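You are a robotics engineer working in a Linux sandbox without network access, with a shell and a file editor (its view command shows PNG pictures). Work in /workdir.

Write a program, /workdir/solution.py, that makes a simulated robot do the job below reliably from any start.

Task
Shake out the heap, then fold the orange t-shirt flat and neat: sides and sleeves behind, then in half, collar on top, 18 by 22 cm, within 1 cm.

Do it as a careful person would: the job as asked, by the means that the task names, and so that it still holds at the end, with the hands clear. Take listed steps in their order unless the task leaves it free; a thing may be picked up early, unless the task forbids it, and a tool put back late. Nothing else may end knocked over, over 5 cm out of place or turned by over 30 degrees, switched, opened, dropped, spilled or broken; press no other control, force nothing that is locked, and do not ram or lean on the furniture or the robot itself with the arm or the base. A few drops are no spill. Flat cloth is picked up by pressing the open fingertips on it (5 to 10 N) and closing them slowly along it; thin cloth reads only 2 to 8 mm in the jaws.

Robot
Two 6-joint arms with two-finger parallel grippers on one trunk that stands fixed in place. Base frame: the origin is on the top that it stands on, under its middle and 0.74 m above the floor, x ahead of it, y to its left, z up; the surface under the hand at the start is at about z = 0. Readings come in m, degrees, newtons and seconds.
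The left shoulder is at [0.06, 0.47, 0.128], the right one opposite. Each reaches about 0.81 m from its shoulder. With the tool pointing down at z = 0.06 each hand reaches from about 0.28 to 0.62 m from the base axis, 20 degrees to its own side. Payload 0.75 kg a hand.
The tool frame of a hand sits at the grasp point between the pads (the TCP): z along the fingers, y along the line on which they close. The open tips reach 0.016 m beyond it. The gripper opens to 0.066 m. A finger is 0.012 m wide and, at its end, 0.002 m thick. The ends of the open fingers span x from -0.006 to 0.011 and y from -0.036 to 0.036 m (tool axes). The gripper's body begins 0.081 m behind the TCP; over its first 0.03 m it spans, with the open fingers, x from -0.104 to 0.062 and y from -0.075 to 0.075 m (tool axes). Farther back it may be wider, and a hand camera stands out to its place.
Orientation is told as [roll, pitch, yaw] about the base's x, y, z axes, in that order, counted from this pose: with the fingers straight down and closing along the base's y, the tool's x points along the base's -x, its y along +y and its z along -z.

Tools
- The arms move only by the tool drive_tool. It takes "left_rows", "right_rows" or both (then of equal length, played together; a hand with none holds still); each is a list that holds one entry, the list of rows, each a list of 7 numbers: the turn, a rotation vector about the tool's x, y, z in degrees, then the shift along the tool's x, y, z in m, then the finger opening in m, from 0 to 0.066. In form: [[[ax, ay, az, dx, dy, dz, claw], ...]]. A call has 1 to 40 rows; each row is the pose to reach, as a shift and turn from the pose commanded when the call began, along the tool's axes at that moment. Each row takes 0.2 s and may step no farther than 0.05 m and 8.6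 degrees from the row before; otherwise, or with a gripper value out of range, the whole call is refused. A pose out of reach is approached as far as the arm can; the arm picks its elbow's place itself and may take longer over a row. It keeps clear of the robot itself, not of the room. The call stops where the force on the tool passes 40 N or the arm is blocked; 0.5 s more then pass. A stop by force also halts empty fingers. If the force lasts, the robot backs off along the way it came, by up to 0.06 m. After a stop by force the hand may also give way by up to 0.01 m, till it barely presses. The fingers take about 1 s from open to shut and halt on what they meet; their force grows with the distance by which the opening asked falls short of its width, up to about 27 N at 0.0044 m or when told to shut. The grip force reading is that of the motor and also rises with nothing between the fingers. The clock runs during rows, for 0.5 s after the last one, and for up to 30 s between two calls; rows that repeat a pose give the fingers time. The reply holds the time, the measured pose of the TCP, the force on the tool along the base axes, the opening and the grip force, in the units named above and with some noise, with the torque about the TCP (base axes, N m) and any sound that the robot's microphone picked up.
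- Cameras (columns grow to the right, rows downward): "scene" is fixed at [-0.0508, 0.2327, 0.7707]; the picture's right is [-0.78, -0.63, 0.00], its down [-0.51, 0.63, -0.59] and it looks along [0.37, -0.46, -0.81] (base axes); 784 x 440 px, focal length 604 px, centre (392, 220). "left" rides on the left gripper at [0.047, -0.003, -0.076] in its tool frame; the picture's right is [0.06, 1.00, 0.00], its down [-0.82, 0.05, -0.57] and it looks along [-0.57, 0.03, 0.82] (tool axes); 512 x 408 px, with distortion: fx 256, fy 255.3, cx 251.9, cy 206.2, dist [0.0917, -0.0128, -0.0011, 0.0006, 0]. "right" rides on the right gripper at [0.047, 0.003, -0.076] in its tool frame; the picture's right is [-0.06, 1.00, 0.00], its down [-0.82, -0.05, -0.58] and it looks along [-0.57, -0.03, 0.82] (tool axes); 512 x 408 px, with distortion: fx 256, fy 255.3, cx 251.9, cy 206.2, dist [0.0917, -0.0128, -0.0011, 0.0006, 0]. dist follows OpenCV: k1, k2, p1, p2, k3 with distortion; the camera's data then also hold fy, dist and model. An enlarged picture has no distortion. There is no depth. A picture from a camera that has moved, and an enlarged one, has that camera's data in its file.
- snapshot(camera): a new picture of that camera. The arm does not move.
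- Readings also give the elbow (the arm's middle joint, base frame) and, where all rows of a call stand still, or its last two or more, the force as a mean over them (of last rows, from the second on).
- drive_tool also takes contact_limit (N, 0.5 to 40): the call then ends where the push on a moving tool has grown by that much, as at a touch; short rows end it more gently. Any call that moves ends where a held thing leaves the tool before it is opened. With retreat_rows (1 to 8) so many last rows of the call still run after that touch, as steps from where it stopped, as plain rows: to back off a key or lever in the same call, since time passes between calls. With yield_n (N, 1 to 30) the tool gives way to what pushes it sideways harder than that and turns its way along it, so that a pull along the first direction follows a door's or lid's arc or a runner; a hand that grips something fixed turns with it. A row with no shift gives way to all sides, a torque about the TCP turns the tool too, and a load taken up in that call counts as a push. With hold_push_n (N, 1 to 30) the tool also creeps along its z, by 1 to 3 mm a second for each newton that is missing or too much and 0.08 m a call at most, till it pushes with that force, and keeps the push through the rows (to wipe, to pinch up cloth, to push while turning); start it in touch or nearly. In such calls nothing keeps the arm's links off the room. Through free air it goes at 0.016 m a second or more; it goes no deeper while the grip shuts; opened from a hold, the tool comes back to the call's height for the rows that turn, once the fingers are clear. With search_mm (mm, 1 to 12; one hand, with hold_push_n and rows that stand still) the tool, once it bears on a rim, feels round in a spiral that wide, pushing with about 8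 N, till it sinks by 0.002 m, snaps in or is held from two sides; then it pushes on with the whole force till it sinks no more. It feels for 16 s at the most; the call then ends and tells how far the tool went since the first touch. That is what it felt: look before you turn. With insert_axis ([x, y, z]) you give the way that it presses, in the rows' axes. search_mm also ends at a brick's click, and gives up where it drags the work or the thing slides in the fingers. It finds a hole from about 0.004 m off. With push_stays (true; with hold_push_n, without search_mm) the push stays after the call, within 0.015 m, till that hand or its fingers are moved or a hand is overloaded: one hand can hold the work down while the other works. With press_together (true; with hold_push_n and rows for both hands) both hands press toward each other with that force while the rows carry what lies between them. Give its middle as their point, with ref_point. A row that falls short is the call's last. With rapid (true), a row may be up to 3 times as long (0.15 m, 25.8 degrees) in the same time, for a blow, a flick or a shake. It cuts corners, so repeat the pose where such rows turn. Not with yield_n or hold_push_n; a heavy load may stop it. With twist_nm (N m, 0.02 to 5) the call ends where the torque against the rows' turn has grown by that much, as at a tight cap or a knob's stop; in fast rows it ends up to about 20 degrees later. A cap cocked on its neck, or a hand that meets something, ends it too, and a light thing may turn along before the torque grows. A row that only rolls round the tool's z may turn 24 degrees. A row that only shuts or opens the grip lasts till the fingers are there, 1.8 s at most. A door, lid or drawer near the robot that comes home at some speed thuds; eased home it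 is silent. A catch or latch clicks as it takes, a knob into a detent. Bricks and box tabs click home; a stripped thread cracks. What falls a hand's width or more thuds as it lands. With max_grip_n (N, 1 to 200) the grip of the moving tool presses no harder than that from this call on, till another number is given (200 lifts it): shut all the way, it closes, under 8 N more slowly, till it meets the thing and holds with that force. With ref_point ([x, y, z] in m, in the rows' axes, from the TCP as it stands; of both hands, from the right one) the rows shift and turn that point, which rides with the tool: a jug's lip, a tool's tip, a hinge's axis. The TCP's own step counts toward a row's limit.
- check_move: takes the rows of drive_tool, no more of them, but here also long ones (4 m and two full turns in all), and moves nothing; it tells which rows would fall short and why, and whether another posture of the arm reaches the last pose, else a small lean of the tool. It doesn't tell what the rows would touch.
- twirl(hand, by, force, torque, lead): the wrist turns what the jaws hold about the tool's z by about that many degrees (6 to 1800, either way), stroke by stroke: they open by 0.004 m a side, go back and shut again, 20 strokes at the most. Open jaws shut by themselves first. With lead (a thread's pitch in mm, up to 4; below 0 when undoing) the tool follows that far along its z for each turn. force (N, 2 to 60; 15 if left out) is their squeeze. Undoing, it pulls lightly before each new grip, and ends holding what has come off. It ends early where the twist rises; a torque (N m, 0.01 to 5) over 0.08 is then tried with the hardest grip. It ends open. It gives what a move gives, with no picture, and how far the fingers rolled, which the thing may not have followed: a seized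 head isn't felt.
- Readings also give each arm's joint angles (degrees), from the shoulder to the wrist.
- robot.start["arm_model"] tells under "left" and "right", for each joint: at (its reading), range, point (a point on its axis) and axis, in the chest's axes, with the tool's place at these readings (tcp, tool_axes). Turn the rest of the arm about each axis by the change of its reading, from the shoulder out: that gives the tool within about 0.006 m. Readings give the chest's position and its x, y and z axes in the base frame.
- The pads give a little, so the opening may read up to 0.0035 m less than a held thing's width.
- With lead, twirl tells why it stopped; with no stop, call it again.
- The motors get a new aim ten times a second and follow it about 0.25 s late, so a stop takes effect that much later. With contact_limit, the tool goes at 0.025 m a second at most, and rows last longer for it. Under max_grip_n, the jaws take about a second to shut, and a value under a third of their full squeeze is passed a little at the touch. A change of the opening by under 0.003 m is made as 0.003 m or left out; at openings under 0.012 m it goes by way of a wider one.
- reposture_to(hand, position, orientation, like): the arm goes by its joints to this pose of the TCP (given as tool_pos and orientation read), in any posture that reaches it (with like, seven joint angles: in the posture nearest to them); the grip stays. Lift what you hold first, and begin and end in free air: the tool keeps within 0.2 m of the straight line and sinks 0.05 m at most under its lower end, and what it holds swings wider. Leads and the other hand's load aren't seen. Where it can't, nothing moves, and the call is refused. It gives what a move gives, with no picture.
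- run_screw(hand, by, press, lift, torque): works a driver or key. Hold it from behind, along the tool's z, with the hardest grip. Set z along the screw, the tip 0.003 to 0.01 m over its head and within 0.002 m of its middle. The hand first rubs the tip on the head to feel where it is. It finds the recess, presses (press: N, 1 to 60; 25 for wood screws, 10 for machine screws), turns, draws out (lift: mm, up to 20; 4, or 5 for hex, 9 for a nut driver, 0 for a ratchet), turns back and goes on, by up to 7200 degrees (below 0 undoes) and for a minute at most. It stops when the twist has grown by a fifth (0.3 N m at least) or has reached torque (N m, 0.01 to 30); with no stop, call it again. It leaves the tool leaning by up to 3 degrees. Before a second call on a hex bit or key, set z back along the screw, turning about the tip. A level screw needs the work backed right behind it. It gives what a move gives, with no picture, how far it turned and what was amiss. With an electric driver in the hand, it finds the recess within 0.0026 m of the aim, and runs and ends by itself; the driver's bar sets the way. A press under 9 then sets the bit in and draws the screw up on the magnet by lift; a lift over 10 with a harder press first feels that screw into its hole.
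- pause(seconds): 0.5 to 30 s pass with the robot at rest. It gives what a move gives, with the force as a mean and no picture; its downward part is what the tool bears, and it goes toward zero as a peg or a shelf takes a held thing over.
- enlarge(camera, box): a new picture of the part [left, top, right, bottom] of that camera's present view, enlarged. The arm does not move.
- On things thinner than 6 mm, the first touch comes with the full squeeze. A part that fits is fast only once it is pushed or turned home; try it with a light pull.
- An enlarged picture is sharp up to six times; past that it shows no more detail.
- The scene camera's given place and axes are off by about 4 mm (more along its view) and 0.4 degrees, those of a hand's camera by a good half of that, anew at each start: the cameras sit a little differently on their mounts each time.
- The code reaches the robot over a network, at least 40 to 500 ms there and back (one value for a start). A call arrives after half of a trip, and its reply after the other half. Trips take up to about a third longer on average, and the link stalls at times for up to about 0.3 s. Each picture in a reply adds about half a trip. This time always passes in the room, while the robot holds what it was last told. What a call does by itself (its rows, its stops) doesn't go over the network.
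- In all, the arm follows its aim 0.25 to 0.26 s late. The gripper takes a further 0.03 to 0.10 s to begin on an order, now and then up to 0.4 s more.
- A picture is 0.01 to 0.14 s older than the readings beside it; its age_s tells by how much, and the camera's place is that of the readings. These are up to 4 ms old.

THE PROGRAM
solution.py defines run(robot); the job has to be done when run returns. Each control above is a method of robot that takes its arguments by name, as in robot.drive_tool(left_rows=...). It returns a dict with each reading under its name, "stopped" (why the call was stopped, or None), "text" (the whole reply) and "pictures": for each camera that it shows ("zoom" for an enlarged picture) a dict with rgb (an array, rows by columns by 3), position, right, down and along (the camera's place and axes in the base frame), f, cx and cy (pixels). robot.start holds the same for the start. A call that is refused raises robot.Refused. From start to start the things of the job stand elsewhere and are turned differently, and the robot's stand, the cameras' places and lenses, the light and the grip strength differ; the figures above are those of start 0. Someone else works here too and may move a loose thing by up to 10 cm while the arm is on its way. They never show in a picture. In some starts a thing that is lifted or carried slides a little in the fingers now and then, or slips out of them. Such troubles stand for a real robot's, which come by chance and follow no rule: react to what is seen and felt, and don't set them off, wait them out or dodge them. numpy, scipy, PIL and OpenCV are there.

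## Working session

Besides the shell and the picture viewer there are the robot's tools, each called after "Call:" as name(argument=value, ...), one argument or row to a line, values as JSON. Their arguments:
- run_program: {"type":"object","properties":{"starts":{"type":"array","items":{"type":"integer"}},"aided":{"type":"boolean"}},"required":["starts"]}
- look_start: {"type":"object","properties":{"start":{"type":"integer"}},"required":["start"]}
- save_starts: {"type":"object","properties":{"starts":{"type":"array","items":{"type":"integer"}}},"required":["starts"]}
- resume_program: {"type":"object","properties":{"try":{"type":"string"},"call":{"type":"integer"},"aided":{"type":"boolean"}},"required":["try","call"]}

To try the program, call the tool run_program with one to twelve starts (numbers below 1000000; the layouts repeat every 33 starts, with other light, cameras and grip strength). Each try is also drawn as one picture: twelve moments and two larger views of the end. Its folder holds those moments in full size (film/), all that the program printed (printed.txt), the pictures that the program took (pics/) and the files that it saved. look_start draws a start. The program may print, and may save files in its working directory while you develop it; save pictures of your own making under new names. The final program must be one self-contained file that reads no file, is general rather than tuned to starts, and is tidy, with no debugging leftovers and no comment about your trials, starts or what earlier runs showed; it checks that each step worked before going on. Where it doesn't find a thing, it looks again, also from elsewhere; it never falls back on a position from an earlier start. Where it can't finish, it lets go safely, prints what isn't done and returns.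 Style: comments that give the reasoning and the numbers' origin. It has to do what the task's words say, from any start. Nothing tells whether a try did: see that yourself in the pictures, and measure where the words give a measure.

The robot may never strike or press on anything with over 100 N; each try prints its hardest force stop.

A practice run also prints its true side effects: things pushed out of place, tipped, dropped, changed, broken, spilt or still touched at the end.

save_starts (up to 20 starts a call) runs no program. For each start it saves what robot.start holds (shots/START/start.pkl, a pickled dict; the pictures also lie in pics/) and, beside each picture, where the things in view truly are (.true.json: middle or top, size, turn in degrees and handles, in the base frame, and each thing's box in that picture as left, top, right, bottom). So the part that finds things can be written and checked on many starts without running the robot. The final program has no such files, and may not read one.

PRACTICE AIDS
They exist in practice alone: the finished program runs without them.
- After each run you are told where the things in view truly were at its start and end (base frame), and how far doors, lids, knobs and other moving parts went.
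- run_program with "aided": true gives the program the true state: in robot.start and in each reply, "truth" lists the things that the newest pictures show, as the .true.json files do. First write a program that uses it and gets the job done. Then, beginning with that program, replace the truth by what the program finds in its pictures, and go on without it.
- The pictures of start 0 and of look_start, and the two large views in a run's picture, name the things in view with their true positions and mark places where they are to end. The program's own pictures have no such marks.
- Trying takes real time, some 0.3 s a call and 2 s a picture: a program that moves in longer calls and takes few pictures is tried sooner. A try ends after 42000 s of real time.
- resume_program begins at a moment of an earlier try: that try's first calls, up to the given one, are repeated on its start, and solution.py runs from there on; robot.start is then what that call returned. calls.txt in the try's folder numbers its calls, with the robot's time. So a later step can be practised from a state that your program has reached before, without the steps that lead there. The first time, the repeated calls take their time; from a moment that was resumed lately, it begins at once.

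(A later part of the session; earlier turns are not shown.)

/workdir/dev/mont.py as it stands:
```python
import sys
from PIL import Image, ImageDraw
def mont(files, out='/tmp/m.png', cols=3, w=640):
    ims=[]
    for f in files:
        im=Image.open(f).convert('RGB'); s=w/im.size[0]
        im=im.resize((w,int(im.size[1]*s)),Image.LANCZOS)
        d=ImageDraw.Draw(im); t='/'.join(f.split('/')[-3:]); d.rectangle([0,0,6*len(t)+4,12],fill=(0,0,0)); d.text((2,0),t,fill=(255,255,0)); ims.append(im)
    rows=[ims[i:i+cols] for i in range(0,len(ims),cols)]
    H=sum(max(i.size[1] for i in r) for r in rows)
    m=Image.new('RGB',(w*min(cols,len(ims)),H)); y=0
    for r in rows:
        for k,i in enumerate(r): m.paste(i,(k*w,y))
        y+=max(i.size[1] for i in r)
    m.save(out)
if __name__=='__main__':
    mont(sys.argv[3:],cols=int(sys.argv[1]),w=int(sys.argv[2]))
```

View /tmp/tops.png

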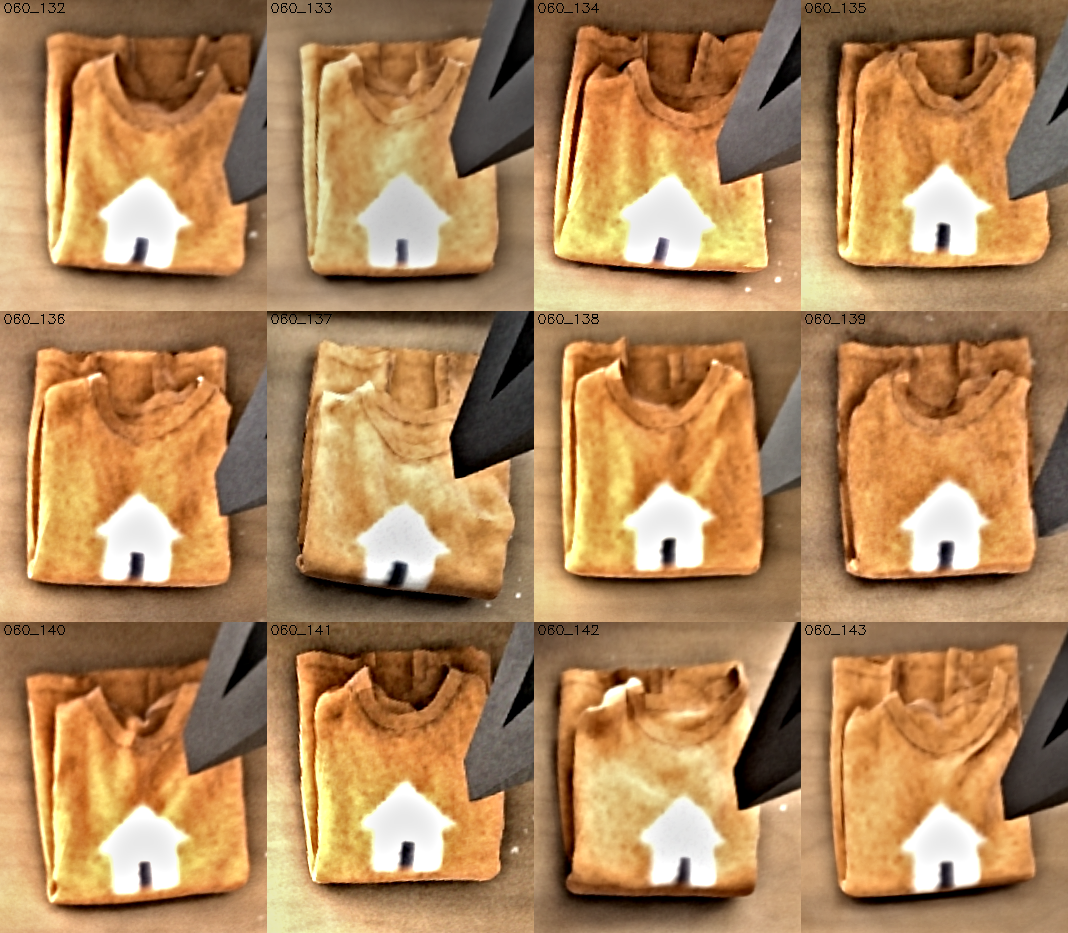

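View /tmp/m.png

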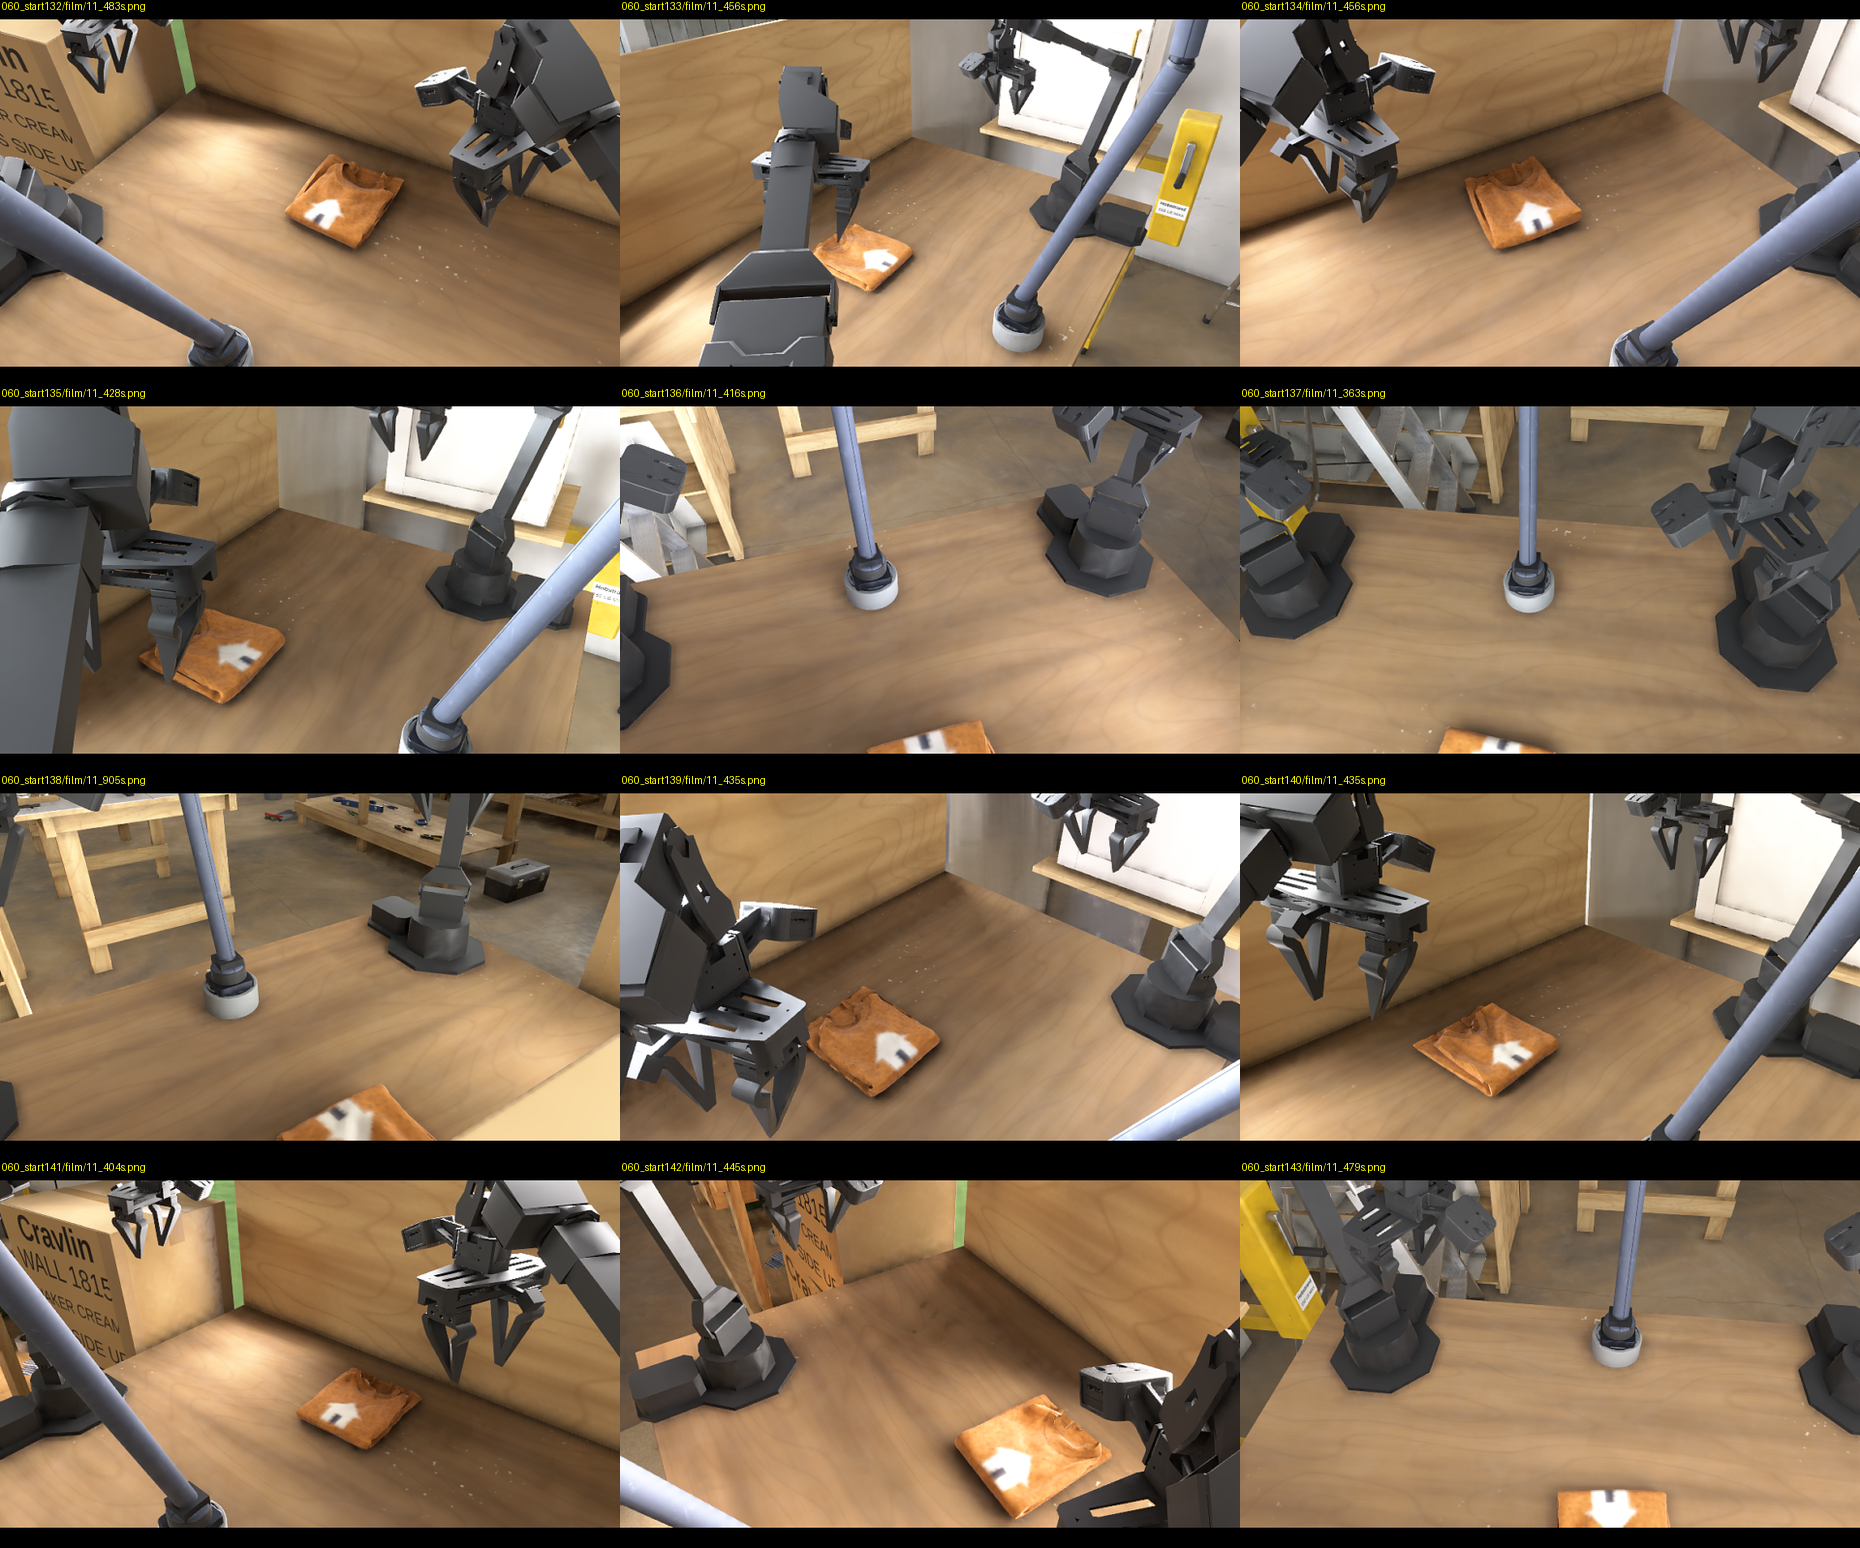

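```bash
cd /workdir && cmp solution.py dev/final_060.py && echo same && for s in 133 135 138 140; do echo "=== $s"; ls runs/060_start$s | head -40 | tr '\n' ' '; echo; cat runs/060_start$s/printed.txt | head -20; grep STEP runs/060_start$s/log.txt | cut -c1-200; done
```

```text
same
=== 133
calls.txt film film.png log.txt look016_x.pkl look016_x.png look050_x.pkl look050_x.png look077_x.pkl look077_x.png look109_x.pkl look109_x.png look138_x.pkl look138_x.png look170_x.pkl look170_x.png look202_x.pkl look202_x.png look230_x.pkl look230_x.png look263_fold_sider.pkl look263_fold_sider.png look296_fold_half.pkl look296_fold_half.png look324_end.pkl look324_end.png look352_end.pkl look352_end.png pics printed.txt solution.py 
The shirt is folded to 17.3 by 22.3 cm.
STEP x half 0.073 len 0.235 crooked 0.036 at [ 0.395 -0.051] turn 35.0 over 0.014 0.004 size [0.151 0.211] white 0 seams  16
STEP x half 0.158 len 0.305 crooked 0.004 at [ 0.552 -0.016] turn 5.4 over 0.072 0.092 size [0.408 0.299] white 69 seams [np.float64(0.1961000000000001), np.float64(0.16620000000000007)] 50
STEP x half 0.159 len 0.301 crooked 0.004 at [ 0.542 -0.024] turn 7.7 over 0.072 0.091 size [0.412 0.296] white 81 seams [np.float64(0.1908000000000001), np.float64(0.16470000000000007)] 77
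STEP x half 0.156 len 0.320 crooked 0.119 at [ 0.414 -0.033] turn -1.2 over 0.126 0.033 size [0.352 0.318] white 0 seams [np.float64(0.14770000000000008), np.float64(0.13890000000000008)] 109
STEP x half 0.155 len 0.431 crooked 0.004 at [0.527 0.008] turn -1.6 over 0.07 0.076 size [0.404 0.42 ] white 0 seams  138
STEP x half 0.157 len 0.403 crooked 0.003 at [0.509 0.007] turn -0.4 over 0.077 0.088 size [0.421 0.395] white 0 seams  170
STEP x half 0.156 len 0.426 crooked 0.004 at [ 0.493 -0.   ] turn 0.4 over 0.082 0.09 size [0.423 0.418] white 0 seams  202
STEP x half 0.156 len 0.439 crooked 0.006 at [ 0.531 -0.003] turn 0.1 over 0.08 0.088 size [0.42  0.425] white 0 seams  230
STEP fold_sider half 0.119 len 0.438 crooked 0.002 at [ 0.532 -0.032] turn -1.1 over 0.001 0.085 size [0.291 0.43 ] white 0 seams  263
STEP fold_half half 0.085 len 0.441 crooked 0.002 at [ 0.534 -0.003] turn -1.2 over 0.001 0.007 size [0.171 0.437] white 0 seams  296
STEP end half 0.086 len 0.217 crooked 0.002 at [ 0.535 -0.001] turn -1.6 over 0.001 0.001 size [0.172 0.216] white 1595 seams  324
STEP end half 0.086 len 0.224 crooked 0.003 at [ 0.536 -0.002] turn -1.1 over 0.002 0.001 size [0.173 0.223] white 1677 seams  352
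=== 135
calls.txt film film.png log.txt look017_x.pkl look017_x.png look043_end.pkl look043_end.png look074_x.pkl look074_x.png look107_x.pkl look107_x.png look136_x.pkl look136_x.png look164_x.pkl look164_x.png look192_x.pkl look192_x.png look221_fold_sider.pkl look221_fold_sider.png look250_fold_half.pkl look250_fold_half.png look278_end.pkl look278_end.png look306_end.pkl look306_end.png pics printed.txt solution.py 
The shirt is folded to 19.0 by 21.6 cm.
STEP x half 0.073 len 0.238 crooked 0.038 at [ 0.393 -0.051] turn 38.9 over 0.01 0.005 size [0.15  0.209] white 0 seams  17
STEP end half 0.073 len 0.228 crooked 0.025 at [ 0.381 -0.045] turn 39.5 over 0.011 0.004 size [0.151 0.212] white 0 seams  43
STEP x half 0.155 len 0.302 crooked 0.007 at [ 0.541 -0.019] turn 8.0 over 0.047 0.091 size [0.389 0.296] white 161 seams [np.float64(0.20100000000000012), np.float64(0.1635000000000001)] 74
STEP x half 0.156 len 0.424 crooked 0.005 at [ 0.535 -0.015] turn 8.9 over 0.071 0.087 size [0.41  0.415] white 87 seams  107
STEP x half 0.157 len 0.404 crooked 0.004 at [ 0.519 -0.014] turn 8.7 over 0.079 0.085 size [0.418 0.395] white 491 seams  136
STEP x half 0.156 len 0.427 crooked 0.005 at [0.478 0.017] turn -1.2 over 0.078 0.086 size [0.419 0.414] white 299 seams  164
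STEP x half 0.154 len 0.426 crooked 0.006 at [ 0.528 -0.005] turn 1.8 over 0.073 0.088 size [0.411 0.419] white 192 seams  192
STEP fold_sider half 0.118 len 0.429 crooked 0.004 at [ 0.531 -0.039] turn 1.4 over 0.003 0.087 size [0.294 0.423] white 38 seams  221
STEP fold_half half 0.089 len 0.429 crooked 0.005 at [ 0.533 -0.014] turn 2.1 over 0.001 0.003 size [0.178 0.429] white 0 seams  250
STEP end half 0.093 len 0.213 crooked 0.004 at [ 0.539 -0.009] turn -1.7 over 0.004 0.002 size [0.189 0.215] white 1454 seams  278
STEP end half 0.094 len 0.215 crooked 0.005 at [ 0.54  -0.011] turn -1.1 over 0.003 0.001 size [0.19  0.216] white 1432 seams  306
=== 138
calls.txt film film.png log.txt look018_x.pkl look018_x.png look050_x.pkl look050_x.png look079_x.pkl look079_x.png look106_x.pkl look106_x.png look136_x.pkl look136_x.png look161_x.pkl look161_x.png look188_x.pkl look188_x.png look215_x.pkl look215_x.png look239_x.pkl look239_x.png look263_x.pkl look263_x.png look287_x.pkl look287_x.png look313_x.pkl look313_x.png look340_x.pkl look340_x.png look368_x.pkl look368_x.png look394_x.pkl look394_x.png look420_x.pkl look420_x.png look446_x.pkl look446_x.png look473_fold_sider.pkl look473_fold_sider.png 
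The shirt is folded to 18.1 by 22.0 cm.
STEP x half 0.074 len 0.235 crooked 0.028 at [ 0.388 -0.111] turn 50.9 over 0.01 0.005 size [0.15 0.21] white 0 seams  18
STEP x half 0.157 len 0.323 crooked 0.009 at [ 0.537 -0.031] turn 12.4 over 0.067 0.091 size [0.41  0.294] white 45 seams [np.float64(0.2001000000000001), np.float64(0.16030000000000008)] 50
STEP x half 0.159 len 0.310 crooked 0.008 at [ 0.527 -0.031] turn 12.7 over 0.071 0.089 size [0.414 0.291] white 48 seams [np.float64(0.1981000000000001), np.float64(0.1589000000000001)] 79
STEP x half 0.159 len 0.305 crooked 0.006 at [ 0.535 -0.03 ] turn 11.2 over 0.074 0.089 size [0.416 0.291] white 35 seams [np.float64(0.19680000000000014), np.float64(0.15630000000000008)] 106
STEP x half 0.158 len 0.297 crooked 0.008 at [ 0.565 -0.005] turn 0.1 over 0.077 0.088 size [0.412 0.29 ] white 39 seams [np.float64(0.18680000000000013), np.float64(0.15510000000000007)] 136
STEP x half 0.158 len 0.286 crooked 0.004 at [ 0.566 -0.001] turn -1.7 over 0.084 0.085 size [0.414 0.284] white 61 seams [np.float64(0.16810000000000008), np.float64(0.1577000000000001)] 161
STEP x half 0.158 len 0.308 crooked 0.005 at [ 0.548 -0.016] turn -1.7 over 0.078 0.089 size [0.405 0.307] white 0 seams [np.float64(0.21370000000000014), np.float64(0.20050000000000012)] 188
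STEP x half 0.155 len 0.304 crooked 0.006 at [0.555 0.011] turn -5.2 over 0.089 0.086 size [0.406 0.303] white 0 seams [np.float64(0.19190000000000013), np.float64(0.20470000000000013)] 215
STEP x half 0.156 len 0.305 crooked 0.004 at [0.545 0.014] turn -6.7 over 0.093 0.083 size [0.411 0.301] white 0 seams [np.float64(0.1963000000000001), np.float64(0.20330000000000012)] 239
STEP x half 0.157 len 0.292 crooked 0.003 at [0.548 0.012] turn -4.6 over 0.086 0.088 size [0.41  0.293] white 0 seams [np.float64(0.19830000000000012), np.float64(0.1617000000000001)] 263
STEP x half 0.156 len 0.292 crooked 0.004 at [0.545 0.013] turn -5.1 over 0.087 0.087 size [0.411 0.292] white 0 seams [np.float64(0.1971000000000001), np.float64(0.1627000000000001)] 287
STEP x half 0.156 len 0.309 crooked 0.003 at [ 0.549 -0.003] turn -3.0 over 0.091 0.089 size [0.41  0.309] white 0 seams [np.float64(0.21090000000000014), np.float64(0.21290000000000014)] 313
STEP x half 0.156 len 0.307 crooked 0.002 at [0.563 0.003] turn -1.7 over 0.091 0.089 size [0.409 0.311] white 0 seams [np.float64(0.20550000000000013), np.float64(0.21050000000000013)] 340
STEP x half 0.156 len 0.423 crooked 0.003 at [0.542 0.   ] turn -1.1 over 0.084 0.085 size [0.416 0.413] white 0 seams  368
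STEP x half 0.157 len 0.412 crooked 0.002 at [0.529 0.003] turn -1.0 over 0.084 0.09 size [0.426 0.401] white 0 seams  394
STEP x half 0.156 len 0.429 crooked 0.003 at [0.507 0.003] turn -0.5 over 0.088 0.086 size [0.425 0.417] white 0 seams  420
STEP x half 0.156 len 0.431 crooked 0.004 at [0.531 0.003] turn -1.5 over 0.089 0.079 size [0.42  0.418] white 0 seams  446
STEP fold_sider half 0.123 len 0.430 crooked 0.004 at [ 0.533 -0.033] turn -0.1 over 0.001 0.083 size [0.3   0.422] white 0 seams  473
STEP fold_half half 0.088 len 0.432 crooked 0.002 at [0.535 0.002] turn -0.9 over 0.003 0.002 size [0.177 0.432] white 0 seams  500
STEP end half 0.090 len 0.215 crooked 0.003 at [ 0.542 -0.   ] turn -0.6 over 0.004 0.002 size [0.183 0.215] white 1393 seams  527
STEP end half 0.090 len 0.223 crooked 0.003 at [0.543 0.002] turn -1.6 over 0.003 0.002 size [0.181 0.22 ] white 1355 seams  555
=== 140
calls.txt film film.png log.txt look016_x.pkl look016_x.png look051_x.pkl look051_x.png look078_x.pkl look078_x.png look110_x.pkl look110_x.png look144_x.pkl look144_x.png look176_x.pkl look176_x.png look208_x.pkl look208_x.png look241_fold_sider.pkl look241_fold_sider.png look274_fold_half.pkl look274_fold_half.png look307_end.pkl look307_end.png look336_end.pkl look336_end.png pics printed.txt solution.py 
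The shirt is folded to 18.2 by 22.1 cm.
STEP x half 0.076 len 0.209 crooked 0.028 at [ 0.429 -0.019] turn 34.7 over 0.007 0.027 size [0.153 0.208] white 0 seams  16
STEP x half 0.158 len 0.302 crooked 0.005 at [ 0.543 -0.027] turn 1.4 over 0.072 0.082 size [0.4   0.293] white 19 seams [np.float64(0.19530000000000014), np.float64(0.16410000000000008)] 51
STEP x half 0.159 len 0.302 crooked 0.008 at [ 0.534 -0.026] turn 1.1 over 0.072 0.087 size [0.408 0.294] white 49 seams [np.float64(0.1963000000000001), np.float64(0.16210000000000008)] 78
STEP x half 0.157 len 0.423 crooked 0.003 at [ 0.516 -0.006] turn -1.4 over 0.079 0.089 size [0.419 0.415] white 0 seams  110
STEP x half 0.159 len 0.420 crooked 0.006 at [ 0.514 -0.006] turn -0.1 over 0.076 0.093 size [0.426 0.41 ] white 0 seams  144
STEP x half 0.158 len 0.421 crooked 0.005 at [ 0.504 -0.01 ] turn 1.1 over 0.079 0.093 size [0.425 0.416] white 0 seams  176
STEP x half 0.157 len 0.432 crooked 0.005 at [ 0.527 -0.001] turn -0.9 over 0.083 0.09 size [0.424 0.422] white 0 seams  208
STEP fold_sider half 0.119 len 0.437 crooked 0.003 at [ 0.531 -0.03 ] turn -1.5 over 0.003 0.088 size [0.296 0.427] white 0 seams  241
STEP fold_half half 0.087 len 0.439 crooked 0.002 at [ 0.534 -0.006] turn -1.5 over 0.002 0.005 size [0.176 0.438] white 0 seams  274
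STEP end half 0.089 len 0.218 crooked 0.003 at [0.53 0.  ] turn -4.9 over 0.002 0.003 size [0.181 0.22 ] white 1339 seams  307
STEP end half 0.090 len 0.222 crooked 0.003 at [0.531 0.001] turn -5.1 over 0.001 0.004 size [0.182 0.223] white 1275 seams  336
```

```bash
cd /workdir && for s in 132 134 136 137 139 141 142 143; do echo "=== $s"; grep STEP runs/060_start$s/log.txt | cut -c1-120; done; wc -l solution.py; ls dev
```

```text
=== 132
STEP x half 0.079 len 0.208 crooked 0.043 at [ 0.29 -0.13] turn 32.0 over 0.007 0.02 size [0.154 0.204] white 0 seams  1
STEP x half 0.158 len 0.309 crooked 0.008 at [ 0.544 -0.024] turn 8.1 over 0.073 0.095 size [0.412 0.295] white 150 seam
STEP x half 0.158 len 0.427 crooked 0.006 at [ 0.541 -0.023] turn 9.8 over 0.074 0.092 size [0.419 0.418] white 0 seams 
STEP x half 0.160 len 0.419 crooked 0.010 at [ 0.533 -0.025] turn 10.8 over 0.075 0.087 size [0.427 0.408] white 0 seams
STEP x half 0.158 len 0.435 crooked 0.006 at [0.491 0.011] turn 0.2 over 0.076 0.092 size [0.422 0.422] white 0 seams  1
STEP x half 0.158 len 0.436 crooked 0.010 at [ 0.528 -0.008] turn 2.6 over 0.069 0.096 size [0.422 0.426] white 0 seams 
STEP fold_sider half 0.116 len 0.439 crooked 0.004 at [ 0.529 -0.046] turn 1.2 over 0.002 0.091 size [0.288 0.43 ] white
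STEP fold_half half 0.087 len 0.438 crooked 0.005 at [ 0.531 -0.019] turn 1.6 over 0.004 0.006 size [0.176 0.436] white 
STEP end half 0.090 len 0.220 crooked 0.004 at [ 0.539 -0.022] turn 2.4 over 0.004 0.004 size [0.184 0.22 ] white 1593 s
STEP end half 0.091 len 0.222 crooked 0.004 at [ 0.539 -0.022] turn 2.1 over 0.003 0.003 size [0.185 0.222] white 1482 s
=== 134
STEP x half 0.073 len 0.230 crooked 0.034 at [0.284 0.021] turn 43.9 over 0.009 0.005 size [0.15  0.208] white 0 seams  
STEP x half 0.157 len 0.298 crooked 0.003 at [ 0.54  -0.024] turn 1.1 over 0.072 0.078 size [0.395 0.291] white 85 seams
STEP x half 0.156 len 0.429 crooked 0.006 at [ 0.525 -0.028] turn 2.1 over 0.076 0.073 size [0.403 0.419] white 0 seams 
STEP x half 0.157 len 0.409 crooked 0.004 at [ 0.506 -0.033] turn 2.2 over 0.08 0.082 size [0.417 0.399] white 0 seams  
STEP x half 0.159 len 0.435 crooked 0.006 at [ 0.489 -0.02 ] turn 4.1 over 0.074 0.084 size [0.418 0.419] white 0 seams 
STEP x half 0.157 len 0.436 crooked 0.005 at [0.53  0.004] turn -0.2 over 0.076 0.078 size [0.414 0.424] white 0 seams  
STEP fold_sider half 0.121 len 0.441 crooked 0.005 at [ 0.532 -0.037] turn 2.7 over 0.003 0.088 size [0.296 0.429] white
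STEP fold_half half 0.089 len 0.439 crooked 0.007 at [ 0.533 -0.005] turn 2.4 over 0.002 0.006 size [0.18  0.438] white 
STEP end half 0.093 len 0.224 crooked 0.006 at [ 0.543 -0.009] turn 4.2 over 0.002 0.002 size [0.189 0.223] white 1393 s
STEP end half 0.093 len 0.228 crooked 0.003 at [ 0.546 -0.012] turn 5.1 over 0.002 0.002 size [0.188 0.229] white 1427 s
=== 136
STEP x half 0.073 len 0.235 crooked 0.037 at [ 0.371 -0.091] turn 49.6 over 0.011 0.004 size [0.149 0.207] white 0 seams
STEP x half 0.157 len 0.300 crooked 0.006 at [ 0.538 -0.024] turn 6.4 over 0.076 0.091 size [0.407 0.292] white 46 seams
STEP x half 0.157 len 0.422 crooked 0.004 at [ 0.525 -0.019] turn 6.8 over 0.077 0.089 size [0.417 0.415] white 0 seams 
STEP x half 0.158 len 0.409 crooked 0.004 at [ 0.516 -0.018] turn 7.0 over 0.079 0.088 size [0.424 0.401] white 0 seams 
STEP x half 0.157 len 0.431 crooked 0.006 at [0.485 0.005] turn -0.0 over 0.08 0.09 size [0.424 0.418] white 0 seams  14
STEP x half 0.157 len 0.426 crooked 0.005 at [ 0.525 -0.004] turn 0.4 over 0.076 0.089 size [0.422 0.42 ] white 0 seams 
STEP fold_sider half 0.123 len 0.428 crooked 0.002 at [ 0.528 -0.037] turn 0.3 over 0.0 0.09 size [0.303 0.422] white 0 
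STEP fold_half half 0.088 len 0.430 crooked 0.002 at [ 0.529 -0.004] turn 1.0 over 0.001 0.005 size [0.175 0.43 ] white 
STEP end half 0.090 len 0.220 crooked 0.003 at [ 0.535 -0.005] turn 1.9 over 0.001 0.001 size [0.182 0.219] white 1363 s
STEP end half 0.090 len 0.225 crooked 0.003 at [ 0.537 -0.007] turn 2.7 over 0.001 0.002 size [0.182 0.225] white 1482 s
=== 137
STEP x half 0.078 len 0.209 crooked 0.050 at [0.292 0.04 ] turn 44.7 over 0.006 0.025 size [0.154 0.204] white 0 seams  
STEP x half 0.158 len 0.298 crooked 0.003 at [ 0.542 -0.02 ] turn 1.2 over 0.075 0.086 size [0.403 0.293] white 77 seams
STEP x half 0.157 len 0.426 crooked 0.003 at [ 0.522 -0.001] turn -1.8 over 0.074 0.092 size [0.417 0.417] white 0 seams
STEP x half 0.158 len 0.412 crooked 0.003 at [ 0.512 -0.   ] turn -0.3 over 0.074 0.094 size [0.425 0.403] white 0 seams
STEP x half 0.157 len 0.436 crooked 0.004 at [ 0.505 -0.   ] turn -0.8 over 0.074 0.09 size [0.42  0.424] white 0 seams 
STEP x half 0.158 len 0.436 crooked 0.003 at [ 0.526 -0.004] turn -0.4 over 0.072 0.09 size [0.421 0.424] white 0 seams 
STEP fold_sider half 0.121 len 0.435 crooked 0.003 at [ 0.528 -0.035] turn -1.1 over 0.002 0.089 size [0.301 0.426] whit
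STEP fold_half half 0.089 len 0.437 crooked 0.002 at [ 0.531 -0.008] turn 0.5 over 0.0 0.006 size [0.179 0.435] white 0 
STEP end half 0.091 len 0.223 crooked 0.002 at [ 0.536 -0.013] turn 3.5 over 0.001 0.001 size [0.183 0.222] white 1490 s
STEP end half 0.092 len 0.231 crooked 0.002 at [ 0.539 -0.016] turn 4.5 over 0.002 0.003 size [0.186 0.228] white 1485 s
=== 139
STEP x half 0.074 len 0.235 crooked 0.037 at [ 0.391 -0.063] turn 43.6 over 0.009 0.004 size [0.15  0.211] white 0 seams
STEP x half 0.157 len 0.307 crooked 0.005 at [ 0.543 -0.021] turn 6.8 over 0.073 0.091 size [0.408 0.298] white 78 seams
STEP x half 0.158 len 0.421 crooked 0.005 at [ 0.527 -0.002] turn 5.5 over 0.073 0.091 size [0.417 0.411] white 0 seams 
STEP x half 0.158 len 0.405 crooked 0.005 at [ 0.514 -0.001] turn 7.2 over 0.075 0.09 size [0.423 0.399] white 0 seams  
STEP x half 0.157 len 0.423 crooked 0.005 at [ 0.484 -0.002] turn 1.3 over 0.074 0.095 size [0.422 0.415] white 227 seam
STEP x half 0.157 len 0.425 crooked 0.004 at [ 0.529 -0.001] turn -0.6 over 0.078 0.087 size [0.419 0.417] white 0 seams
STEP fold_sider half 0.119 len 0.427 crooked 0.002 at [ 0.532 -0.032] turn -2.0 over 0.002 0.084 size [0.294 0.422] whit
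STEP fold_half half 0.086 len 0.432 crooked 0.003 at [ 0.535 -0.008] turn 0.9 over 0.001 0.008 size [0.171 0.424] white 
STEP end half 0.088 len 0.215 crooked 0.003 at [ 0.543 -0.005] turn -2.1 over 0.002 0.001 size [0.177 0.215] white 1557 
STEP end half 0.088 len 0.227 crooked 0.003 at [ 0.545 -0.006] turn -1.4 over 0.002 0.002 size [0.178 0.224] white 1484 
=== 141
STEP x half 0.077 len 0.210 crooked 0.043 at [ 0.374 -0.024] turn 29.4 over 0.007 0.026 size [0.153 0.205] white 0 seams
STEP x half 0.157 len 0.301 crooked 0.005 at [ 0.547 -0.024] turn 2.8 over 0.075 0.085 size [0.401 0.295] white 80 seams
STEP x half 0.157 len 0.424 crooked 0.009 at [ 0.531 -0.025] turn 4.0 over 0.072 0.089 size [0.414 0.416] white 0 seams 
STEP x half 0.158 len 0.418 crooked 0.006 at [ 0.525 -0.025] turn 5.0 over 0.079 0.09 size [0.424 0.41 ] white 0 seams  
STEP x half 0.159 len 0.428 crooked 0.006 at [ 0.499 -0.007] turn 2.2 over 0.076 0.087 size [0.422 0.418] white 0 seams 
STEP x half 0.157 len 0.433 crooked 0.006 at [ 0.53  -0.001] turn -0.1 over 0.077 0.086 size [0.42  0.423] white 0 seams
STEP fold_sider half 0.120 len 0.432 crooked 0.004 at [ 0.532 -0.034] turn -0.4 over 0.002 0.086 size [0.295 0.426] whit
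STEP fold_half half 0.085 len 0.436 crooked 0.003 at [ 0.535 -0.003] turn -0.9 over 0.002 0.005 size [0.172 0.434] white
STEP end half 0.088 len 0.219 crooked 0.003 at [ 0.541 -0.   ] turn -1.5 over 0.004 0.005 size [0.179 0.218] white 1437 
STEP end half 0.087 len 0.223 crooked 0.003 at [0.549 0.002] turn -3.0 over 0.002 0.008 size [0.178 0.221] white 1398 se
=== 142
STEP x half 0.074 len 0.237 crooked 0.041 at [0.43  0.008] turn 33.2 over 0.007 0.003 size [0.148 0.209] white 0 seams  
STEP x half 0.158 len 0.298 crooked 0.005 at [ 0.542 -0.018] turn 1.9 over 0.079 0.083 size [0.404 0.296] white 174 seam
STEP x half 0.158 len 0.423 crooked 0.005 at [ 0.517 -0.009] turn 1.9 over 0.071 0.088 size [0.412 0.413] white 329 seam
STEP x half 0.159 len 0.407 crooked 0.005 at [ 0.503 -0.006] turn 2.2 over 0.072 0.085 size [0.418 0.397] white 863 seam
STEP x half 0.159 len 0.436 crooked 0.004 at [0.484 0.005] turn -0.1 over 0.072 0.092 size [0.422 0.422] white 324 seams
STEP x half 0.158 len 0.428 crooked 0.006 at [ 0.524 -0.006] turn 0.2 over 0.072 0.087 size [0.417 0.42 ] white 344 seam
STEP fold_sider half 0.129 len 0.432 crooked 0.002 at [ 0.529 -0.032] turn -0.3 over 0.001 0.085 size [0.311 0.427] whit
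STEP fold_half half 0.085 len 0.434 crooked 0.002 at [0.532 0.006] turn -0.4 over 0.001 0.0 size [0.169 0.43 ] white 0 s
STEP end half 0.086 len 0.218 crooked 0.002 at [0.531 0.01 ] turn -1.7 over 0.002 0.001 size [0.173 0.217] white 1767 se
STEP end half 0.086 len 0.220 crooked 0.003 at [0.531 0.01 ] turn -1.6 over 0.002 0.001 size [0.173 0.221] white 1605 se
=== 143
STEP x half 0.074 len 0.225 crooked 0.027 at [ 0.359 -0.089] turn 45.5 over 0.011 0.005 size [0.151 0.207] white 0 seams
STEP x half 0.159 len 0.300 crooked 0.003 at [ 0.543 -0.022] turn 1.5 over 0.073 0.076 size [0.399 0.292] white 37 seams
STEP x half 0.158 len 0.433 crooked 0.006 at [ 0.517 -0.018] turn 2.1 over 0.074 0.088 size [0.417 0.42 ] white 0 seams 
STEP x half 0.160 len 0.428 crooked 0.004 at [ 0.514 -0.018] turn 2.5 over 0.076 0.085 size [0.424 0.416] white 0 seams 
STEP x half 0.159 len 0.438 crooked 0.003 at [ 0.49  -0.012] turn 1.0 over 0.077 0.084 size [0.421 0.423] white 0 seams 
STEP x half 0.158 len 0.438 crooked 0.004 at [ 0.529 -0.003] turn 0.5 over 0.08 0.086 size [0.422 0.425] white 0 seams  
STEP fold_sider half 0.121 len 0.439 crooked 0.004 at [ 0.532 -0.036] turn 0.8 over 0.004 0.089 size [0.3  0.43] white 0
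STEP fold_half half 0.085 len 0.442 crooked 0.004 at [ 0.536 -0.005] turn 2.0 over 0.004 0.003 size [0.172 0.437] white 
STEP end half 0.087 len 0.232 crooked 0.003 at [0.547 0.002] turn -1.2 over 0.001 0.001 size [0.176 0.23 ] white 1407 se
STEP end half 0.087 len 0.232 crooked 0.003 at [0.547 0.002] turn -0.9 over 0.002 0.002 size [0.178 0.228] white 1381 se
1404 solution.py
ba0.py
ba1.py
ba2.py
base0.py
both.py
brief.sh
caught.py
cls.py
corner.py
crease.py
crease2.py
downreg.py
downview.py
dry.py
edges.py
final_051.py
final_052.py
final_060.py
flap.py
flaps.py
gripview.py
halfan.py
halfgrip.py
hall.py
harness.py
height.py
heldend.py
hemview.py
hview.py
kin.py
legs.py
lib.py
lreg.py
midshift.py
midv.py
midview.py
mk.sh
mont.py
movedtest.py
offs.py
opens.py
openview.py
queue.json
rebuild.py
rects.py
reg.py
results.txt
scores.py
seamview.py
segall.py
segcmp.py
sizes.py
snaps.py
snapview.py
split.py
split2.py
steps.py
strips.py
strokean.py
tops.py
views.py
vis.py
watch.py
white.py
white2.py
wid.py
wid2.py
x1.py
x10.py
x11.py
x12.py
x13.py
x14.py
x15.py
x16.py
x17.py
x18.py
x19.py
x2.py
x20.py
x21.py
x3.py
x4.py
x5.py
x6.py
x7.py
x8.py
x9.py
zoom.py
```

```bash
cd /workdir && python3 dev/mont.py 5 380 runs/060_start138/look*.png && cp /tmp/m.png /tmp/m138.png && grep -v '^STEP' runs/060_start138/log.txt | head -60 | cut -c1-220; echo ----; sed -n 1,20p runs/060_start138/calls.txt | cut -c1-200
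```

```text
   look018_x area 0.0285 offsets [ 0.3 -0.2  0.5 -0.1 -2.2 -4.3] [-1.   0.   0.1  1.4  0.4 -2.5]
EDGES [41 69 69 83 68 28  0  0  0  0] [33 72 70 77 70 43  0  0  0  0] top [178 211 231 219 183] hem [43  7 -6  2 41]
   look050_x area 0.0985 offsets [ 0.4 -0.2  0.6 -0.2 -2.2 -4.2] [-1.   0.   0.   1.5  0.4 -2.4]
EDGES [153 156 160 157 153 149 171 212   0   0] [151 158 158 157 158 249 218 -21   0   0] top [304 302 292 291 285] hem [ 7  3 -1 -3 -3]
   look079_x area 0.0988 offsets [ 0.4 -0.3  0.6 -0.2 -2.2 -4.2] [-1.   0.   0.   1.5  0.4 -2.4]
EDGES [156 158 161 158 154 151 184 231   0   0] [154 159 159 158 164 242 208 -27   0   0] top [302 299 289 287 283] hem [ 8  2  0 -2 -3]
   look106_x area 0.0988 offsets [ 0.4 -0.3  0.6 -0.2 -2.3 -4.2] [-1.  -0.   0.   1.5  0.5 -2.4]
EDGES [156 158 162 160 155 153 193 233   0   0] [156 160 157 163 165 246 213 -49   0   0] top [301 296 285 287 282] hem [ 7  2 -2 -4 -3]
   look136_x area 0.0965 offsets [ 0.4 -0.3  0.7 -0.2 -2.3 -4.2] [-1.  -0.   0.   1.5  0.4 -2.4]
EDGES [153 157 159 159 155 157 199   0   0   0] [152 158 160 158 166 242 216   0   0   0] top [293 287 277 279 275] hem [ 6  4  0 -2 -6]
   look161_x area 0.0953 offsets [ 0.4 -0.3  0.7 -0.2 -2.3 -4.2] [-1.  -0.   0.   1.5  0.5 -2.4]
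EDGES [153 158 159 158 157 179 236   0   0   0] [153 157 158 155 170 237 206   0   0   0] top [285 278 271 276 273] hem [ 3  2  0 -1 -2]
   look188_x area 0.1021 offsets [ 0.4 -0.3  0.7 -0.2 -2.3 -4.2] [-1.  -0.   0.   1.5  0.5 -2.4]
EDGES [157 160 157 158 155 153 206 161   0   0] [150 159 158 155 158 159 239 146   0   0] top [309 306 305 304 303] hem [ 5  2  0 -1 -2]
   look215_x area 0.0988 offsets [ 0.4 -0.3  0.7 -0.2 -2.3 -4.2] [-1.  -0.   0.   1.5  0.5 -2.4]
EDGES [150 156 157 155 155 154 245 -27   0   0] [152 156 155 155 154 152 227 133   0   0] top [294 296 297 298 299] hem [-4 -1  2  4  5]
   look239_x area 0.1001 offsets [ 0.4 -0.3  0.7 -0.2 -2.4 -4.2] [-1.  -0.  -0.   1.5  0.5 -2.4]
EDGES [152 155 157 158 159 163 240 -13   0   0] [155 161 154 160 159 152 236 149   0   0] top [293 297 297 301 304] hem [-4 -2  0  2  4]
   look263_x area 0.0967 offsets [ 0.4 -0.3  0.7 -0.2 -2.4 -4.2] [-1.  -0.   0.   1.5  0.5 -2.4]
EDGES [153 156 160 157 156 157 243   0   0   0] [153 160 157 157 162 191 230   0   0   0] top [292 289 287 286 285] hem [-2  1  1  2  3]
   look287_x area 0.0963 offsets [ 0.5 -0.3  0.7 -0.2 -2.4 -4.2] [-1.  -0.   0.   1.5  0.5 -2.4]
EDGES [154 156 157 157 157 158 244   0   0   0] [154 160 155 155 158 229 207   0   0   0] top [292 288 285 286 283] hem [-4 -3  0  2  3]
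   look313_x area 0.1027 offsets [ 0.5 -0.3  0.7 -0.2 -2.4 -4.2] [-1.  -0.  -0.   1.5  0.5 -2.4]
EDGES [151 157 157 157 155 155 243 139   0   0] [155 155 157 156 154 158 220 216   0   0] top [306 306 308 306 310] hem [-1  1  2  0  2]
   look340_x area 0.1025 offsets [ 0.5 -0.3  0.7 -0.2 -2.4 -4.2] [-1.  -0.  -0.   1.5  0.5 -2.4]
EDGES [152 157 156 155 155 154 213 150   0   0] [155 158 155 156 154 155 220 219   0   0] top [307 304 305 306 307] hem [ 0 -1  2  1  0]
   look368_x area 0.1390 offsets [ 0.5 -0.3  0.7 -0.2 -2.4 -4.2] [-1.  -0.  -0.   1.5  0.5 -2.4]
EDGES [153 158 156 155 154 153 199 240 211 150] [152 158 157 154 153 155 166 229 214 159] top [417 416 412 421 412] hem [ 0 -1 -3 -2 -1]
   look394_x area 0.1389 offsets [ 0.5 -0.3  0.7 -0.2 -2.4 -4.2] [-1.  -0.  -0.   1.5  0.5 -2.4]
EDGES [152 157 156 158 157 160 205 233 228 133] [155 158 157 157 158 161 209 244 227 118] top [402 406 397 406 398] hem [ 1 -1  0 -1 -3]
   look420_x area 0.1431 offsets [ 0.5 -0.3  0.7 -0.2 -2.4 -4.2] [-1.  -0.  -0.1  1.5  0.5 -2.4]
EDGES [152 158 156 155 155 155 206 236 224 155] [153 157 157 154 156 158 201 233 235 164] top [425 419 414 426 414] hem [ 0 -2 -1 -1 -1]
   look446_x area 0.1427 offsets [ 0.5 -0.3  0.7 -0.2 -2.4 -4.2] [-1.  -0.  -0.1  1.5  0.6 -2.4]
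EDGES [150 157 158 157 156 157 204 239 222 153] [159 152 159 158 155 154 187 224 233 168] top [428 417 416 431 414] hem [-1  0  1  2  1]
   look473_fold_sider area 0.1087 offsets [ 0.5 -0.3  0.7 -0.2 -2.3 -4.2] [-1.  -0.  -0.1  1.5  0.6 -2.4]
EDGES [120 122 124 124 122 122 118 118 122 123] [123 117 125 125 123 123 167 197 203 130] top [421 415 425 415 395] hem [-4  0  0  0  2]
   look500_fold_half area 0.0735 offsets [ 0.5 -0.3  0.7 -0.2 -2.4 -4.2] [-1.  -0.  -0.1  1.5  0.6 -2.3]
EDGES [83 86 88 89 88 86 85 86 88 89] [84 85 87 88 89 89 88 85 85 82] top [424 421 418 430 419] hem [-3 -4  0  1 -2]
   look527_end area 0.0378 offsets [ 0.5 -0.3  0.7 -0.2 -2.4 -4.2] [-1.  -0.  -0.1  1.5  0.6 -2.3]
EDGES [87 89 90 92 93  0  0  0  0  0] [84 90 91 93 91  0  0  0  0  0] top [212 212 204 211 215] hem [-3 -1  1  2  0]
   look555_end area 0.0390 offsets [ 0.5 -0.3  0.7 -0.2 -2.4 -4.2] [-1.  -0.  -0.1  1.5  0.6 -2.3]
EDGES [87 88 89 90 93 24  0  0  0  0] [86 89 92 91 90 73  0  0  0  0] top [213 216 221 214 221] hem [-4 -3  0  1  0]
----
1 1.8 s reposture_to
2 3.8 s reposture_to
3 5.2 s drive_tool
4 5.5 s snapshot
5 6.1 s snapshot
6 6.6 s snapshot
7 9.8 s drive_tool
8 10.2 s snapshot
9 10.7 s snapshot
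10 12.8 s drive_tool
11 13.3 s snapshot
12 13.8 s snapshot
13 18.1 s drive_tool
14 18.5 s snapshot
15 19.1 s snapshot
16 26.9 s drive_tool
17 29.6 s drive_tool
18 32.2 s drive_tool
19 34.1 s drive_tool
20 35.4 s drive_tool
```

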